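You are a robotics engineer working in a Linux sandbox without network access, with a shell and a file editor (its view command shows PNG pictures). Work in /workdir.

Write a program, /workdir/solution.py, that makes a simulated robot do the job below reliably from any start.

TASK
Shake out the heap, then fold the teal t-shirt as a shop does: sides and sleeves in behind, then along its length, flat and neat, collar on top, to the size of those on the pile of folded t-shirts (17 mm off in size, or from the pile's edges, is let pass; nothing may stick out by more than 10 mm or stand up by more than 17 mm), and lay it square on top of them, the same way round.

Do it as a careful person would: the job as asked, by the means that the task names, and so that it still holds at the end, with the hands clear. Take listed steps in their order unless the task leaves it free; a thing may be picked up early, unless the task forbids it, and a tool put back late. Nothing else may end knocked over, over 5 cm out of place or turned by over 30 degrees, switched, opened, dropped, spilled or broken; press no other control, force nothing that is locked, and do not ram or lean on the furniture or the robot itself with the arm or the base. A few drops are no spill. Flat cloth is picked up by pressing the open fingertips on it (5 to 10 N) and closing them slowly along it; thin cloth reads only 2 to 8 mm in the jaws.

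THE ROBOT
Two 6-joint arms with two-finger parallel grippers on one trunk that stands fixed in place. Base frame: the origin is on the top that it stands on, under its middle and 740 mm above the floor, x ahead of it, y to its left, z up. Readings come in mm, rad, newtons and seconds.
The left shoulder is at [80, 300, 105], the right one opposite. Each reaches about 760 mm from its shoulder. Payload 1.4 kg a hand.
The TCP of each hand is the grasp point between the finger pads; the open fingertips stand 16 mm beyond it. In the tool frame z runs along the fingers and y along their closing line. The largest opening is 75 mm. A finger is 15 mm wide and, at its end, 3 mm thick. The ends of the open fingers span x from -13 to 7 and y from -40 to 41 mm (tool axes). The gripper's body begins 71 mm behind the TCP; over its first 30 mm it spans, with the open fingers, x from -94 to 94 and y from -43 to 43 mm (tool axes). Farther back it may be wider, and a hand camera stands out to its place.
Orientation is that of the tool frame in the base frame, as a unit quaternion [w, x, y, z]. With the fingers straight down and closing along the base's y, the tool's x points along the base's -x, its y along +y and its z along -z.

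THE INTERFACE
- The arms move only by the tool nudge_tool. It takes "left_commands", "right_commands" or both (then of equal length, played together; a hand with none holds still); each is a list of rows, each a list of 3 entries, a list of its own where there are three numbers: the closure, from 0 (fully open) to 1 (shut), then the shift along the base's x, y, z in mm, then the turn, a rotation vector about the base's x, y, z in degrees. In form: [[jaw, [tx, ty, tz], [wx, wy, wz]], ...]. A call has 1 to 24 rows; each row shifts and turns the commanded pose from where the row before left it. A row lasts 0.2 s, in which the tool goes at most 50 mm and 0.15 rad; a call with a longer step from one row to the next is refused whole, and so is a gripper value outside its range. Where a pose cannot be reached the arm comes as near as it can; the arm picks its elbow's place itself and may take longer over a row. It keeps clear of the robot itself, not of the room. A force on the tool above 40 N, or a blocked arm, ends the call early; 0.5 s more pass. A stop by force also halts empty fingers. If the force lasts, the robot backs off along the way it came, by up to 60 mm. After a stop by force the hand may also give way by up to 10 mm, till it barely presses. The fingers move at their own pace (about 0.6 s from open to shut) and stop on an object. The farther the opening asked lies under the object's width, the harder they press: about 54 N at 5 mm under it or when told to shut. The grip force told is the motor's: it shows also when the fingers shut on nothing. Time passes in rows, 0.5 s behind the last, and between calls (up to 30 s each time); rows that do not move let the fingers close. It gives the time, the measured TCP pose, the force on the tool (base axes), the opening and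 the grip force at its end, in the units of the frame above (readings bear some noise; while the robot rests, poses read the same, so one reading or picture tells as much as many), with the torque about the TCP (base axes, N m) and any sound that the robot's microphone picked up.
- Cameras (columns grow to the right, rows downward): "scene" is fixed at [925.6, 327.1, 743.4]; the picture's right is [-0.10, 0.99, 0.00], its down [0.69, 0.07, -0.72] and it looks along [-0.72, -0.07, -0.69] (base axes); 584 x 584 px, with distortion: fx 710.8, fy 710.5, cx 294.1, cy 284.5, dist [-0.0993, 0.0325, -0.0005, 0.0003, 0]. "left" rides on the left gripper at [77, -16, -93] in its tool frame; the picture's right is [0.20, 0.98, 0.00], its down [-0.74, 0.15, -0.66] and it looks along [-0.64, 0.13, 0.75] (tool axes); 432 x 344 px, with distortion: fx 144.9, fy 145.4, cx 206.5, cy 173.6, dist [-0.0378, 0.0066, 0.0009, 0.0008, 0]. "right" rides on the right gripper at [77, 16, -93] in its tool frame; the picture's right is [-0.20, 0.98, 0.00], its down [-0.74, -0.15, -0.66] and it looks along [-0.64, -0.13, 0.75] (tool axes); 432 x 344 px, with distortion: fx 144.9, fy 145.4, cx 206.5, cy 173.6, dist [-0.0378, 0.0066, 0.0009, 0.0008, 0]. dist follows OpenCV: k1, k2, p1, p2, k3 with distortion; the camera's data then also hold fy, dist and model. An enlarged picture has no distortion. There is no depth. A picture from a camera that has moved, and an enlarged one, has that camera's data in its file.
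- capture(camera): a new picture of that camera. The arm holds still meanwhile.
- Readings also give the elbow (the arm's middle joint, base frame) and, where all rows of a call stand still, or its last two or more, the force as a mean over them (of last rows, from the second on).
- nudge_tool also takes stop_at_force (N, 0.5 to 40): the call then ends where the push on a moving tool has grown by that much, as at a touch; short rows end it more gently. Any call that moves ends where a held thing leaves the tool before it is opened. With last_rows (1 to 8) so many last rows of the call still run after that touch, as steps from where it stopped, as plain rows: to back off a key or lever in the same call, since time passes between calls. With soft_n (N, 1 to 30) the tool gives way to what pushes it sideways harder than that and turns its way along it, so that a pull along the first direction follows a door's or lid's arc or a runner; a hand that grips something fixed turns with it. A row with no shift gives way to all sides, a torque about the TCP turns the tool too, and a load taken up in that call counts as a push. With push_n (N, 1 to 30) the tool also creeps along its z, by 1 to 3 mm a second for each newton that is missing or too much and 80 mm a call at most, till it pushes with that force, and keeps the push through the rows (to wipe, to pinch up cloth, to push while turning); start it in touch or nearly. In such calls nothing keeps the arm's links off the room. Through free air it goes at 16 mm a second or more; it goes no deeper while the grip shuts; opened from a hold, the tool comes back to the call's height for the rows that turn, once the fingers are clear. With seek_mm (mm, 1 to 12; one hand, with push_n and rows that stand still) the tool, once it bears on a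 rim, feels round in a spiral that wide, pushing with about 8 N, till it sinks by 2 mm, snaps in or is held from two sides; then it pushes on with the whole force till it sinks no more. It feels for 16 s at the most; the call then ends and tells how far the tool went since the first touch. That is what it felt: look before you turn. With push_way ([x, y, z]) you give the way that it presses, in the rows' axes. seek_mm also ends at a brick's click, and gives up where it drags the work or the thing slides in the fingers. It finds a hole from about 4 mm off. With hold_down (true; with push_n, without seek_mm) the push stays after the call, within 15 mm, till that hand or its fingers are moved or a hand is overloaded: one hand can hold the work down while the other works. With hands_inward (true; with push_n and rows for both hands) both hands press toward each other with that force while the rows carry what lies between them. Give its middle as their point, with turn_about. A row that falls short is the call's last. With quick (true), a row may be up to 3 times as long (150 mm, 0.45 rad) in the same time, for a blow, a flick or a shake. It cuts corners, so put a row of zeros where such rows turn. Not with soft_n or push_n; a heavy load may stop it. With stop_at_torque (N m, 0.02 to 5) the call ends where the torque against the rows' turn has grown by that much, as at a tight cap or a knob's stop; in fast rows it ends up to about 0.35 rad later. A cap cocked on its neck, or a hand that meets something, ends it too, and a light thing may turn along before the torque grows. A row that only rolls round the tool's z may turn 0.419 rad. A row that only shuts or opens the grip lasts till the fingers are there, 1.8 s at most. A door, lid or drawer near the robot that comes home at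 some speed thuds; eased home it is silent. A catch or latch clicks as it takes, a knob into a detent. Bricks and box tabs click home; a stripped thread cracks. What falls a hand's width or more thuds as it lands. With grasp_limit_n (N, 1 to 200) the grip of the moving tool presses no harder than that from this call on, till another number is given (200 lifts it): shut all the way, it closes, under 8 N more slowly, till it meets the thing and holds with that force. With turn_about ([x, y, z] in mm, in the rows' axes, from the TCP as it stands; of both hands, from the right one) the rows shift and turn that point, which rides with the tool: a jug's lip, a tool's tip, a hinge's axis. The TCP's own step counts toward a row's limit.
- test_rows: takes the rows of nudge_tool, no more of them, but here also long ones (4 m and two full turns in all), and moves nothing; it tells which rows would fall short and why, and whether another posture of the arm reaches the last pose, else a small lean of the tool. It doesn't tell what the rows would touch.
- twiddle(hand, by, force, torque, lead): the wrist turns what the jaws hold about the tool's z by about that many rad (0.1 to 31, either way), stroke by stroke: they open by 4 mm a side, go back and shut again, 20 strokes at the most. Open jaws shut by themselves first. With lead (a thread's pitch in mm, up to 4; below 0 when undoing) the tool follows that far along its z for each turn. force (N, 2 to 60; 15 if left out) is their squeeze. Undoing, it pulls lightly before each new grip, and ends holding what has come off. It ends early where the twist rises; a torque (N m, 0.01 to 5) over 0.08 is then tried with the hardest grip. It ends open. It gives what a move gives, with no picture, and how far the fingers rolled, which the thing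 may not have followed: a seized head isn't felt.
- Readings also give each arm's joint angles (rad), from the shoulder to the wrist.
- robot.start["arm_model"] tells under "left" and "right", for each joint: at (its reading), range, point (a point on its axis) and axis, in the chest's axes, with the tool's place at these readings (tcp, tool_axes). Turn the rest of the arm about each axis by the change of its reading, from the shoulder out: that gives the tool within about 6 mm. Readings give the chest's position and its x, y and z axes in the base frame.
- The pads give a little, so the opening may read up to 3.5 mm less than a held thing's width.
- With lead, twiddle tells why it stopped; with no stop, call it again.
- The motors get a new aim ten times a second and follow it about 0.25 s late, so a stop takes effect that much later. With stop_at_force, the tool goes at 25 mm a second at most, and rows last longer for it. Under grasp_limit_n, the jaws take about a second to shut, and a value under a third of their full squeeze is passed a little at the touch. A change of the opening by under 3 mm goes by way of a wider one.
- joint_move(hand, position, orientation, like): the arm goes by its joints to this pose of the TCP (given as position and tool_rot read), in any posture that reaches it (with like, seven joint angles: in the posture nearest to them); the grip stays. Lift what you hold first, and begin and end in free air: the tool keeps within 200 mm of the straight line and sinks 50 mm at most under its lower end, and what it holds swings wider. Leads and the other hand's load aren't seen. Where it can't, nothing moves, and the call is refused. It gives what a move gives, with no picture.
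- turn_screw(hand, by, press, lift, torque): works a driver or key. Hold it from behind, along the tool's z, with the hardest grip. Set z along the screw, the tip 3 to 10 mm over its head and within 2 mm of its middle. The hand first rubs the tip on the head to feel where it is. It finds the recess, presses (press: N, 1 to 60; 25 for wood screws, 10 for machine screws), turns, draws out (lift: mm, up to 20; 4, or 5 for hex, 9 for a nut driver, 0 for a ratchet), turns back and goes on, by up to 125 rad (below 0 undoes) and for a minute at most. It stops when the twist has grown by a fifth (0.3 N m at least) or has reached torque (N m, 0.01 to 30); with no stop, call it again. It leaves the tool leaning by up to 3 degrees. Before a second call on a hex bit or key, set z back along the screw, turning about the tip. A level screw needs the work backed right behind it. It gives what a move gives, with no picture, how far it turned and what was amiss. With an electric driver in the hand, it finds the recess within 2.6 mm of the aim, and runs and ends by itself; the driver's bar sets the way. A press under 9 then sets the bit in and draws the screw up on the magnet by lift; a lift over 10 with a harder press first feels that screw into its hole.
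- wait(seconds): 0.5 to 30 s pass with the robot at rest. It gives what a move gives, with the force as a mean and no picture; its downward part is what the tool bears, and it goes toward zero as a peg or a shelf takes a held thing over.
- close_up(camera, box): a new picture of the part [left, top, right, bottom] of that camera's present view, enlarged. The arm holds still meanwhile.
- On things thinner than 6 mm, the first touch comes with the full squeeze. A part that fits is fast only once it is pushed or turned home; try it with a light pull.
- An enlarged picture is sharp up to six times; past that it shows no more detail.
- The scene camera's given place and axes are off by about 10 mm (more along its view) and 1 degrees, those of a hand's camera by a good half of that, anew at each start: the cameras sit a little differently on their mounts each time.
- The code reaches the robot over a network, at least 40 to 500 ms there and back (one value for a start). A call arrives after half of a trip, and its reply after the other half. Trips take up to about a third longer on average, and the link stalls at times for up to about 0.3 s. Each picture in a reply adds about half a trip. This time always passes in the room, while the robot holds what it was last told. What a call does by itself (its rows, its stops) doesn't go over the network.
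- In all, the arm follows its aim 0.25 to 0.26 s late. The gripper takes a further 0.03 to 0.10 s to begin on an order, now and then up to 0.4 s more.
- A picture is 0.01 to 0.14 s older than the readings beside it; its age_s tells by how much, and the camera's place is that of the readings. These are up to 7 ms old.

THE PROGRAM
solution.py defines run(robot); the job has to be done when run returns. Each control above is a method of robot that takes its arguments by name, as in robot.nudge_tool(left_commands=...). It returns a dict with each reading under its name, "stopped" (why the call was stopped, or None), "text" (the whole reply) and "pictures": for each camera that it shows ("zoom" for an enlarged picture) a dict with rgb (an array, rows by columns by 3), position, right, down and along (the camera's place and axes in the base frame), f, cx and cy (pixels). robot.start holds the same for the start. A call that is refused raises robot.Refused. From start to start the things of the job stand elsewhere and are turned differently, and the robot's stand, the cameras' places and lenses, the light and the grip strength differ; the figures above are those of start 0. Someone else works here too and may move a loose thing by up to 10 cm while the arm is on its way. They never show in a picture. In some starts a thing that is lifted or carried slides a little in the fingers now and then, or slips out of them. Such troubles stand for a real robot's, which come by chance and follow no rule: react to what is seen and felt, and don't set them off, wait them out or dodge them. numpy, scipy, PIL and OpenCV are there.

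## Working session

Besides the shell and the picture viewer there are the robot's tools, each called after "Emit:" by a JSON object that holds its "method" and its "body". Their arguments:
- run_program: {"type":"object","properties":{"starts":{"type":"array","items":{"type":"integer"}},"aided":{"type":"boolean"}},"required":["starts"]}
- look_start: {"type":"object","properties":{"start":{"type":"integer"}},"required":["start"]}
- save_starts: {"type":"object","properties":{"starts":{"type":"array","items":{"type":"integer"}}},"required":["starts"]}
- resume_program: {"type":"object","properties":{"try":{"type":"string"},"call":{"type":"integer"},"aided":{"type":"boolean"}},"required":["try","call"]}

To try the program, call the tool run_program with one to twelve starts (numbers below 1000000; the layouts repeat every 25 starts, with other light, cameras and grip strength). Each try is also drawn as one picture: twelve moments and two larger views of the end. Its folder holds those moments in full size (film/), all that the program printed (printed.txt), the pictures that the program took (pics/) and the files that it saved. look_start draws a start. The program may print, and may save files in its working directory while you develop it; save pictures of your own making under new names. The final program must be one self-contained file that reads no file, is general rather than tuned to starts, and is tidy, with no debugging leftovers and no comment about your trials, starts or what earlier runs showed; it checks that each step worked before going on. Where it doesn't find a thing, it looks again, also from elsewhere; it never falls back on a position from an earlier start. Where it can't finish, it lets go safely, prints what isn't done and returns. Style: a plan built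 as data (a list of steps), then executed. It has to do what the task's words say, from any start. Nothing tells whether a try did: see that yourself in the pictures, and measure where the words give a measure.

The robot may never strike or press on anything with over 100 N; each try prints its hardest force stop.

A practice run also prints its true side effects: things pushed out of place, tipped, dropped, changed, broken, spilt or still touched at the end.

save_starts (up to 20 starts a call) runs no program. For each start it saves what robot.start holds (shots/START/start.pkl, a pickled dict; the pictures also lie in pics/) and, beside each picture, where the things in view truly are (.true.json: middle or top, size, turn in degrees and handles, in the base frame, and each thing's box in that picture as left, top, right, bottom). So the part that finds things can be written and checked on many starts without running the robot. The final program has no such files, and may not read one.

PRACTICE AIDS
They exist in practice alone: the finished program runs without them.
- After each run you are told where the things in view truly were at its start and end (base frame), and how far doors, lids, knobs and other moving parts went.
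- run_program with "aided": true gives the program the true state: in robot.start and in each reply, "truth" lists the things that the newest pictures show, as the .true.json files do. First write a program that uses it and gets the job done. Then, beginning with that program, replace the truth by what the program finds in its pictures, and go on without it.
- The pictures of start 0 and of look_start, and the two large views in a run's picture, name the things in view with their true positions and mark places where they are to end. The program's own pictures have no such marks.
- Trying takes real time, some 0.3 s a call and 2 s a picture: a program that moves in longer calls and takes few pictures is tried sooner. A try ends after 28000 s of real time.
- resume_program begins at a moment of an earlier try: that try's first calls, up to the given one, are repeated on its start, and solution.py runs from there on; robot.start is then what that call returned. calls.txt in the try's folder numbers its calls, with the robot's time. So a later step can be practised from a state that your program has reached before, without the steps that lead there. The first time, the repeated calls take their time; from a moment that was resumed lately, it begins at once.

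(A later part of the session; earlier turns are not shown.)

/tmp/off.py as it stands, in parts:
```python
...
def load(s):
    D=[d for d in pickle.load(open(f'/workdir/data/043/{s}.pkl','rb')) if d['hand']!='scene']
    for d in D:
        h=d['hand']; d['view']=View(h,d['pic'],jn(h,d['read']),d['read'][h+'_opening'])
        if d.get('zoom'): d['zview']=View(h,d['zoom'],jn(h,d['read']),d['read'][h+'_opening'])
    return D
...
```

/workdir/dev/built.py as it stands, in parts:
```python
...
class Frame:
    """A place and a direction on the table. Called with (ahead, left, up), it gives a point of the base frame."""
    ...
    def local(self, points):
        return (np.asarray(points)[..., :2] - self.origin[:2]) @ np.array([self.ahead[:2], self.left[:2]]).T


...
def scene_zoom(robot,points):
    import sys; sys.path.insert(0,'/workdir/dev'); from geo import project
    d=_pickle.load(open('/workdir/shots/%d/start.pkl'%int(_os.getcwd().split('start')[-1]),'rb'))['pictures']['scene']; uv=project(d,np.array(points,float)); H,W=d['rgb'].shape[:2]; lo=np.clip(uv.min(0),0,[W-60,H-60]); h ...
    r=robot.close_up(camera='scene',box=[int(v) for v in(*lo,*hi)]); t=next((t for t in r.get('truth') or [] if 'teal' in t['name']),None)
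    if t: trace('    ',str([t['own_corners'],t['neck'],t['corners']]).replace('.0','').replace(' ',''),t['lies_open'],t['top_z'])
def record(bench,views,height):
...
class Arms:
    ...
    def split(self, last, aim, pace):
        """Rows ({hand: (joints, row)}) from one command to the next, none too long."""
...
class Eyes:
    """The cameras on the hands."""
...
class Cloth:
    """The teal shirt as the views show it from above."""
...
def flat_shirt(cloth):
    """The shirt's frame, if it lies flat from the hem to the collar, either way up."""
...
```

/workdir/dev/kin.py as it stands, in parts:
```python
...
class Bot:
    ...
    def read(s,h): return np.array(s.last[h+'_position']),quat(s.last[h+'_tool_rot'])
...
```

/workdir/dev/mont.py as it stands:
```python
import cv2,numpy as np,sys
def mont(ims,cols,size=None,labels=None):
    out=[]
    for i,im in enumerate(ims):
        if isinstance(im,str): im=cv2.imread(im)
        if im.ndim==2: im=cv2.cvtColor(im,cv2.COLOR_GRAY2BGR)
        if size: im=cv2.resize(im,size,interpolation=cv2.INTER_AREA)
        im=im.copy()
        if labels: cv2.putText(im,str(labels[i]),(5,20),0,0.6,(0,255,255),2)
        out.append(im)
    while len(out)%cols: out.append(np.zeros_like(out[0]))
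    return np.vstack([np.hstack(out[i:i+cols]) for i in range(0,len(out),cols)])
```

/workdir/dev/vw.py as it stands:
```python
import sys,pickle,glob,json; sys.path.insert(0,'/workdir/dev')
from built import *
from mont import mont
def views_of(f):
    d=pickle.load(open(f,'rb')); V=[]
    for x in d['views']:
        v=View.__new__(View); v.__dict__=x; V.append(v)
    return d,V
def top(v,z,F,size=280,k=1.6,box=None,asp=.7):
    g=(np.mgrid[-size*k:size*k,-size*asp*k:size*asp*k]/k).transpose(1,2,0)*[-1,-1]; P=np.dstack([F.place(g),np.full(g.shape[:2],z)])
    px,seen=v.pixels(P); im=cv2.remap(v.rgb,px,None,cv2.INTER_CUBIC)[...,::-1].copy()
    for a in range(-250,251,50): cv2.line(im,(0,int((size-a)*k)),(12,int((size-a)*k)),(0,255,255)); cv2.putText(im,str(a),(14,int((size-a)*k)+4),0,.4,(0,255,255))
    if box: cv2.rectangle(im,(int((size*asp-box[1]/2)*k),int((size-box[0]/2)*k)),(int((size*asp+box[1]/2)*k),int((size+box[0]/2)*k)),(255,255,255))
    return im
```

```bash
cd /workdir/runs; ls 039_start8 039_start8/pics 040_start8/pics | tr '\n' ' '; cat 039_start8/printed.txt | cut -c1-220 | tail -40; cat 039_start8/log.txt 2>/dev/null | cut -c1-200 | tail -45; python - <<'E'
import sys,glob; sys.path.insert(0,'/workdir/dev')
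from mont import mont
import cv2
fs=sorted(glob.glob('/workdir/runs/039_start8/pics/*zoom*.png'))[-10:]+sorted(glob.glob('/workdir/runs/040_start8/pics/*zoom*.png'))[-3:]
print(fs)
cv2.imwrite('/workdir/dev/m1.png',mont([cv2.imread(f) for f in fs],4,(420,340),[f[14:17]+f[-14:-4] for f in fs]))
E
```

```text
039_start8: calls.txt film film.png log.txt pics printed.txt solution.py  039_start8/pics: 142_zoom.json 142_zoom.png 145_zoom.json 145_zoom.png 154_left.json 154_left.png 157_zoom.json 157_zoom.png 168_right.json 168_right.png 170_zoom.json 170_zoom.png  040_start8/pics: 143_zoom.json 143_zoom.png 152_zoom.json 152_zoom.png 153_left.json 153_left.png 162_zoom.json 162_zoom.png 163_left.json 163_left.png 166_zoom.json 166_zoom.png jump t=245.0 r1 | l 230,512,384 e 2,3,-3 F 2,1,3 op 34.0  
jump t=245.9 r1 | r 346,-272,358 e 4,1,-4 F 1,1,1 op 33.6  
Tue Dec 22 12:19:33 2026
    [[[372,393,13],[224,166,9],[547,89,10],[609,187,31]],[625,34,2],[[604,-11,9],[667,113,12],[384,407,13],[224,166,9]]] 0.59 40.0
  stance {'left': array([-37.,   0.])}
  gap 441
over t=249.7 r2 | l 384,352,82 e -1,-7,-3 F 0,0,0 op 34.0  
hover t=250.6 r1 | l 383,356,60 e -3,-3,-3 F -1,-1,0 op 34.0  
down t=252.8 r7 | l 386,360,18 e 1,1,11 F 0,-3,10 op 33.5  
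close t=258.5 r31 | l 391,366,18 e 6,7,11 F 1,-1,10 op 4.6  
  roll left 47 37
fold t=260.9 r11 | l 355,301,25 e 3,0,-1 F 3,0,2 op 2.4  
open t=262.2 r6 | l 355,299,24 e 3,-2,-2 F 3,1,1 op 44.8  
  roll left 37 37
up t=263.6 r5 | l 359,300,103 e 7,-2,-3 F 1,0,0 op 44.8  
  gap 444
clear t=267.3 r5 | l 232,517,384 e 0,1,3 F 0,-1,0 op 44.8 | r 351,-270,352 e 2,1,-2 F 0,0,1 op 33.6  
    [[[350,344,14],[226,180,10],[545,89,10],[609,190,31]],[625,36,2],[[604,-11,9],[665,125,13],[359,371,3],[226,180,10]]] 0.56 40.0
  stance {'right': array([53., 15.])}
  gap 143
over t=272.0 r3 | r 258,171,91 e 0,7,6 F -1,-5,-1 op 33.6  
hover t=272.9 r1 | r 256,167,74 e -3,3,11 F -1,-4,-2 op 33.6  
down t=275.1 r6 | r 254,159,25 e -4,-5,17 F 0,0,8 op 33.6  
close t=276.2 r5 | r 247,166,24 e -12,2,16 F -1,2,8 op 0.1  
again t=278.6 r10 | r 260,164,26 e 1,0,24 F 0,2,10 op 33.6  
close t=280.1 r9 | r 261,169,26 e 2,5,23 F -1,2,10 op 3.0  
  roll right 14 13
fold t=282.5 r11 | r 296,221,33 e 2,0,7 F -1,0,0 op 3.0  
open t=284.2 r8 | r 297,223,30 e 3,2,4 F 0,0,3 op 45.1  
  roll right 13 13
up t=285.5 r6 | r 295,221,102 e 2,0,-4 F 2,5,2 op 45.1  
  gap 144
clear t=290.6 r5 | l 231,517,384 e -1,0,2 F -1,-1,0 op 44.8 | r 350,-270,357 e 0,0,3 F 0,0,1 op 45.1  
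    [[[350,345,14],[288,223,3],[543,89,10],[609,190,31]],[625,36,2],[[604,-9,10],[665,125,13],[359,371,3],[276,246,2]]] 0.51 40.0
  gap 65
  stance {'left': array([-37.,  24.]), 'right': array([ 8., 42.])}
  gap 66
over t=295.8 r3 | l 372,306,86 e -1,1,1 F 0,0,0 op 44.8 | r 291,205,92 e -3,5,7 F -1,-3,0 op 45.1  
hover t=297.2 r2 | l 375,306,64 e 2,0,1 F 0,1,1 op 37.6 | r 290,201,48 e -4,1,-15 F 0,3,0 op 36.9  
down t=299.4 r7 | l 377,304,18 e 4,-2,6 F -1,2,4 op 37.4 | r 293,197,25 e 0,-3,16 F -3,1,8 op 36.6  
close t=301.1 r9 | l 381,304,17 e 8,-2,6 F 0,0,5 op 4.2 | r 295,205,23 e 1,5,14 F -2,2,6 op 0.0  
again t=303.4 r13 | r 294,196,24 e 1,-4,21 F -3,0,10 op 37.6  
close t=304.8 r8 | r 293,209,23 e 0,9,20 F -1,1,7 op 0.0  
again t=307.3 r13 | r 293,196,24 e -1,-5,27 F -5,-2,12 op 37.5  
close t=308.5 r6 | r 292,210,22 e -1,9,25 F -3,-2,7 op 0.0  
['/workdir/runs/039_start8/pics/142_zoom.png', '/workdir/runs/039_start8/pics/145_zoom.png', '/workdir/runs/039_start8/pics/157_zoom.png', '/workdir/runs/039_start8/pics/170_zoom.png', '/workdir/runs/040_start8/pics/152_zoom.png', '/workdir/runs/040_start8/pics/162_zoom.png', '/workdir/runs/040_start8/pics/166_zoom.png']
```

View /workdir/dev/m1.png

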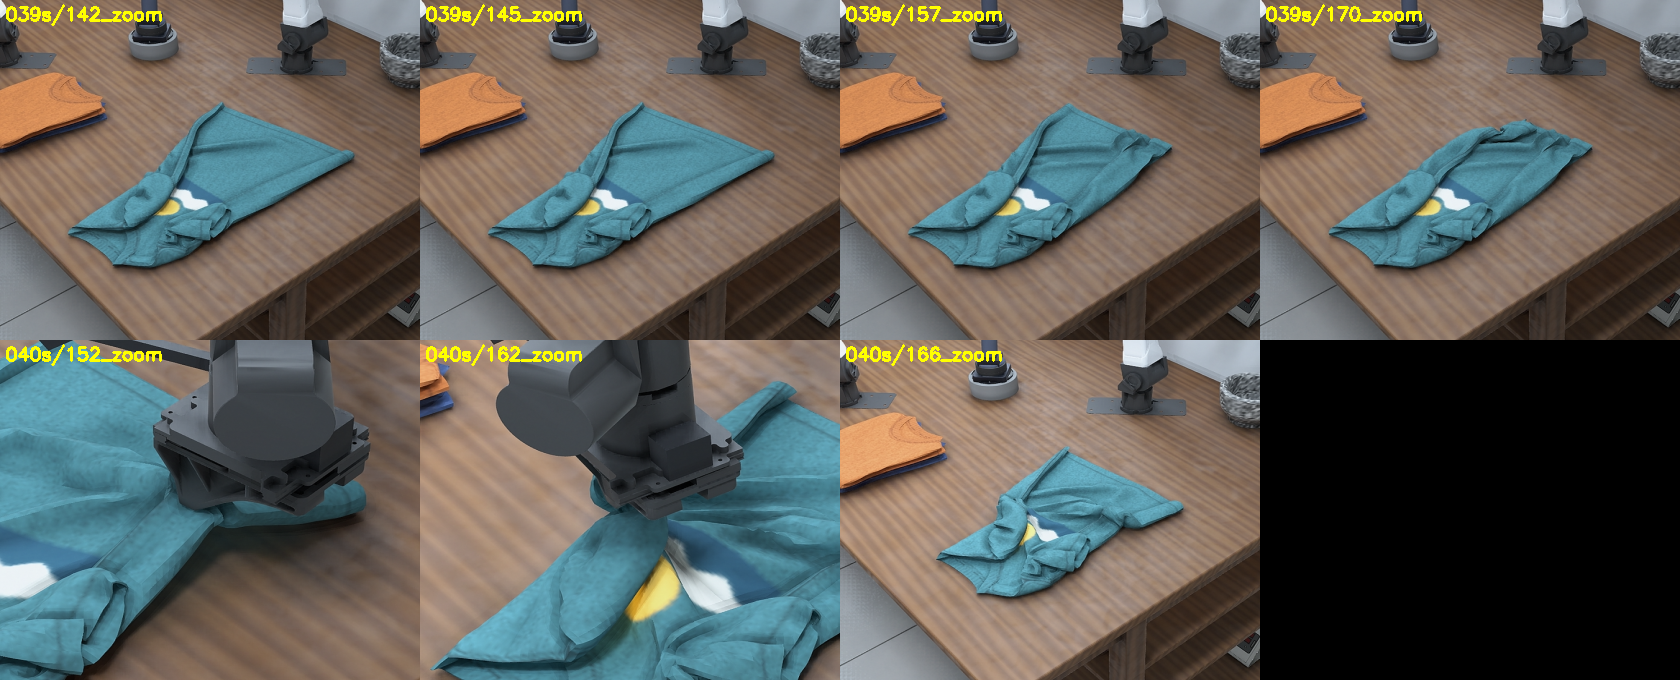

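```bash
cd /workdir/runs; python - <<'E'
import sys,glob,re; sys.path.insert(0,'/workdir/dev')
from mont import mont
import cv2
ims=[];lab=[]
for r,s in (('053',1),('053',6),('053',7),('053',8),('053',12),('053',17),('053',20),('053',21),('052',1),('052',3),('052',8),('052',17)):
    fs=sorted(glob.glob(f'{r}_start{s}/pics/*zoom*.png')); 
    import json
    sc=[f for f in fs if abs(json.load(open(f[:-3]+'json')).get('position',[0,0,0])[2])>600]
    if len(sc)>=2: ims.append(cv2.imread(sc[-2])); lab.append(f'{r}:{s}')
    else: print(r,s,len(fs),len(sc))
cv2.imwrite('/workdir/dev/m1.png',mont(ims,4,(420,480),lab))
E
```

```text
053 6 24 0
052 3 26 0
```

View /workdir/dev/m1.png

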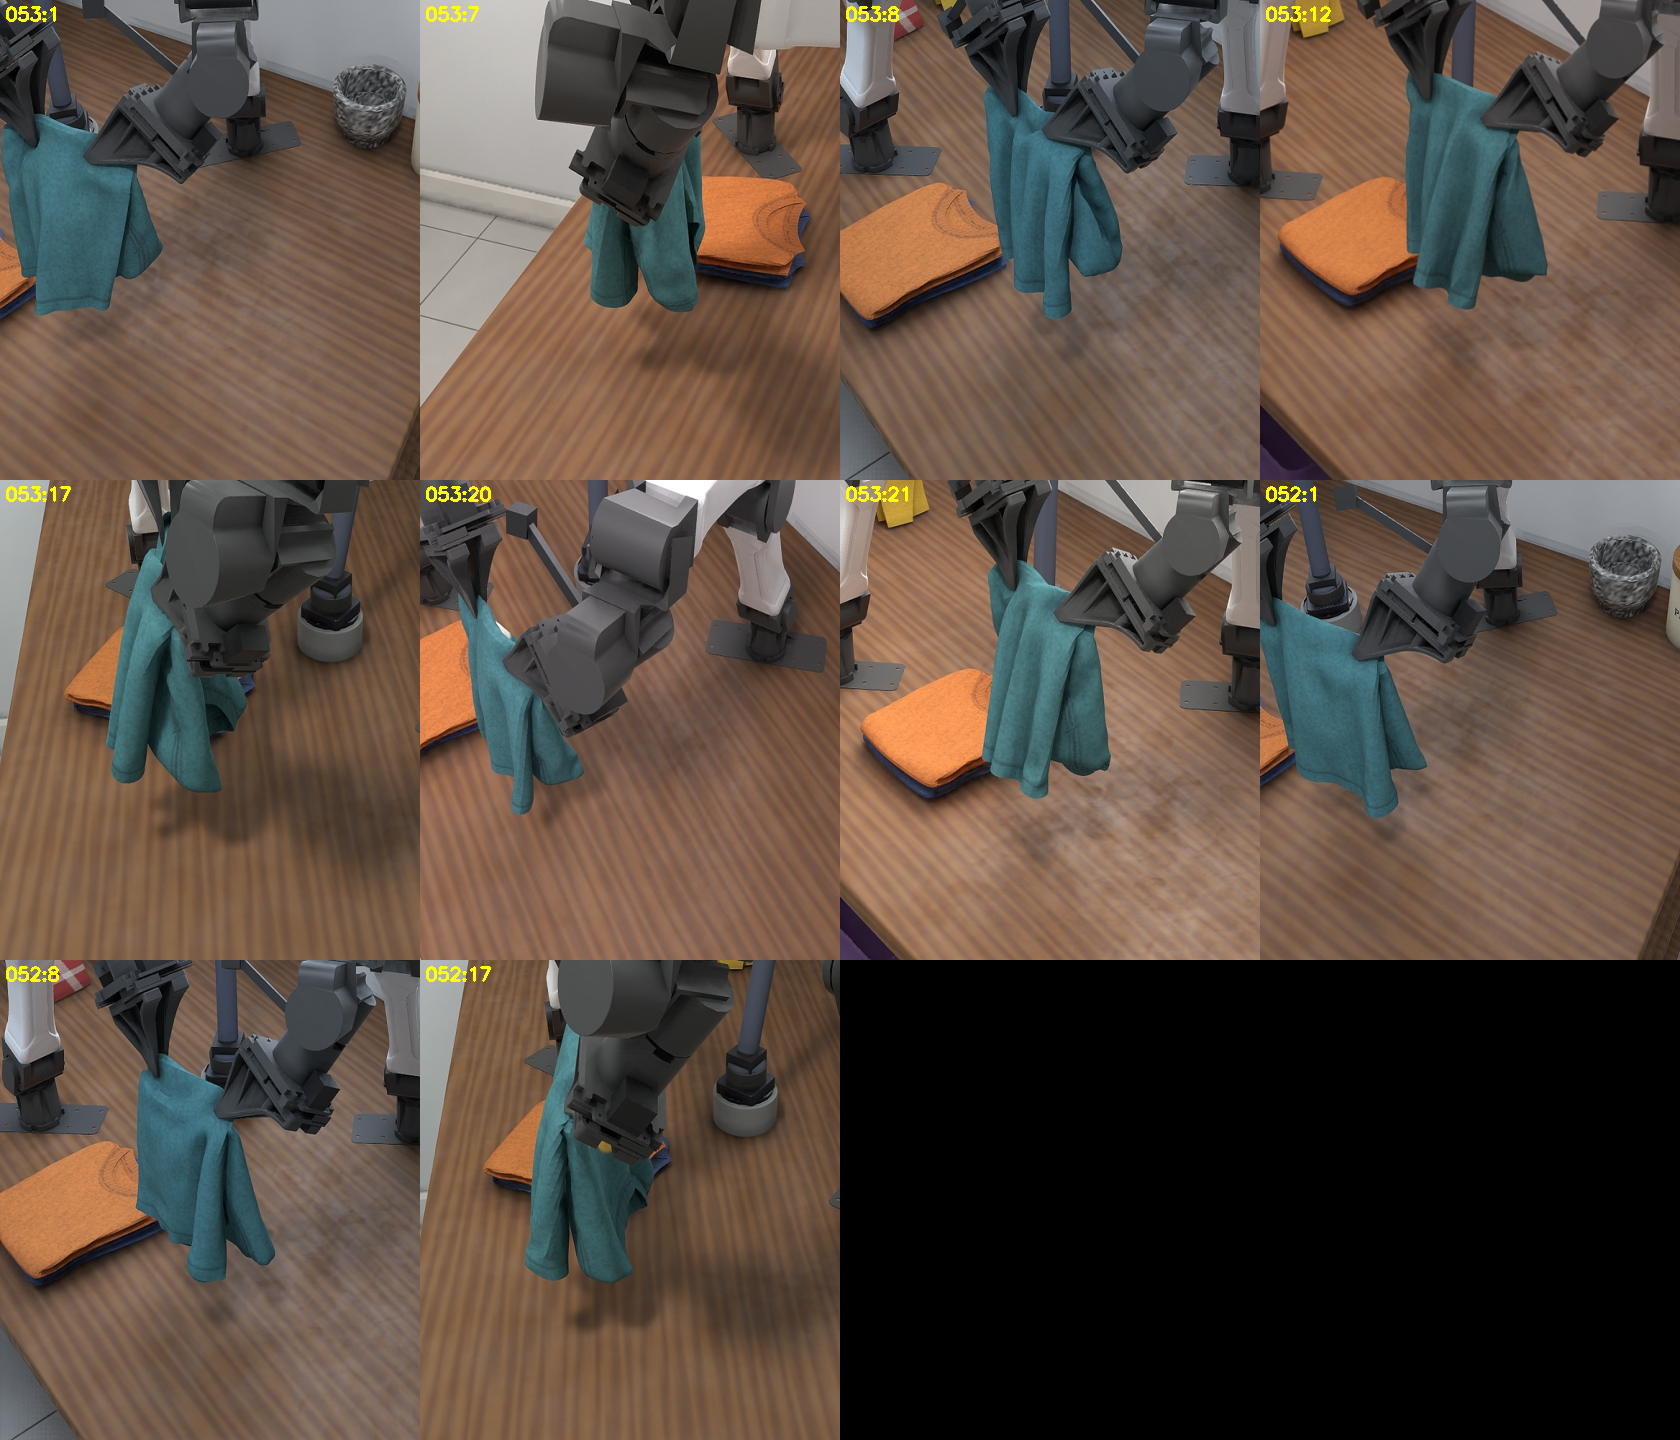

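```bash
cd /workdir/runs; python - <<'E'
import sys,glob,re,json; sys.path.insert(0,'/workdir/dev')
from mont import mont
import cv2
ims=[];lab=[]
for r,s in (('053',1),('053',6),('053',7),('053',8),('053',12),('053',17),('053',20),('053',21),('052',1),('052',6),('052',3),('052',20)):
    fs=sorted(glob.glob(f'{r}_start{s}/pics/*zoom*.png')); 
    sc=[f for f in fs if abs(json.load(open(f[:-3]+'json')).get('position',[0,0,0])[2])>600]
    z=re.findall(r'\] [\d.]+ ([\d.]+)\n',open(f'/workdir/data/{r}/{s}/log.txt').read())[-1]
    if sc: ims.append(cv2.imread(sc[-1])); lab.append(f'{r}:{s} z{z}')
cv2.imwrite('/workdir/dev/m1.png',mont(ims,4,(440,360),lab))
E
ls 053_start6/pics | tail -3; ls 053_start6/film
```

```text
268_zoom.png
269_scene.json
269_scene.png
00_0s.png
01_35s.png
02_62s.png
03_92s.png
04_115s.png
05_150s.png
06_188s.png
07_223s.png
08_275s.png
09_335s.png
10_397s.png
11_420s.png
```

View /workdir/dev/m1.png

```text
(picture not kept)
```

```bash
cd /workdir/dev; cat > /tmp/a9.py <<'E'
import sys,re,glob; sys.path.insert(0,'/workdir/dev')
from vw import *
for run in sys.argv[1].split(','):
  for D in sorted(glob.glob(f'/workdir/data/{run}/*/')):
    L=open(D+'log.txt').read()
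    if 'RESULT' not in L or 'OP fold it along' not in L: continue
    A=L[:L.index('OP fold it along')]; k=re.findall(r'SEEN k(\d+)',A)[-1]; m=re.findall(r'sides\? (-?\d+),(-?\d+) (-?\d+)',A)[-1]
    t=pickle.load(open(D+f'k{k}_cloth.pkl','rb'))['truth']; S=Frame((int(m[0]),int(m[1])),int(m[2]))
    T=pickle.load(open(sorted(glob.glob(D+'k*_truth.pkl'))[0],'rb'))['truth']; f=next((x for x in T if 'teal' in x['name']),None); o=next((x for x in T if 'orange' in x['name']),None)
    if not(f and o): continue
    P=Frame(o['centre'],o['yaw']+90); P=Frame(P(110),P.angle)
    g=lambda F,t:' '.join(f'({a:4.0f},{b:4.0f})' for a,b in F.local(np.array(t['own_corners']+[t['neck']])))
    B_=L[L.index('OP fold it along'):]; op=re.findall(r'op ([\d.]+)',[l for l in B_.split('\n') if 'pinch.shut' in l][1])
    C=P.local(np.array(f['corners']))
    print(D[14:-1].ljust(7),re.sub(r"[{}' ]",'',L.split('\n')[0][8:]),op,'\n   strip',g(S,t),'\n   final',g(P,f),'z',f['top_z'],'corners',' '.join(f'({a:4.0f},{b:4.0f})' for a,b in C[np.lexsort((C[:,1],C[:,0]>-110))]))
E
python /tmp/a9.py 050,052,053; python - <<'E'
import sys; sys.path.insert(0,'/workdir/dev')
from vw import *
ims=[]
for f,F in (('052/7/k009',None),('052/21/k009',None),('052/3/k013',None)):
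    d,V_=views_of(f'/workdir/data/{f}_cloth.pkl'); e=Eyes.__new__(Eyes); e.wood=d['wood']; c=Cloth(e,V_,4); import built; built.trace=lambda *a:None; S=flat_shirt(c)
    ims.append(top(V_[0],3,Frame(S(-200),S.angle),260,1.3,(400,164),1.05))
cv2.imwrite('/workdir/dev/m1.png',mont(ims,3,None,['a','b','c']))
E
```

```text
050/15  hem_grip:0,collar:4,hem:2,rise:110,crease:0,half:60 ['8.1', '8.9'] 
   strip (-434,  38) (-430, -84) (-115, -95) (-107, -13) ( -13,  -6) 
   final ( -41,  43) ( -94, -93) ( -85, -49) (-104,   7) ( -22,  10) z 85.0 corners (-229, -90) (-227,  94) ( -29, -80) ( -36, 107)Traceback (most recent call last):
  File "/tmp/a9.py", line 13, in <module>
    B_=L[L.index('OP fold it along'):]; op=re.findall(r'op ([\d.]+)',[l for l in B_.split('\n') if 'pinch.shut' in l][1])
                                                                     ~~~~~~~~~~~~~~~~~~~~~~~~~~~~~~~~~~~~~~~~~~~~~~~~^^^
IndexError: list index out of range
```

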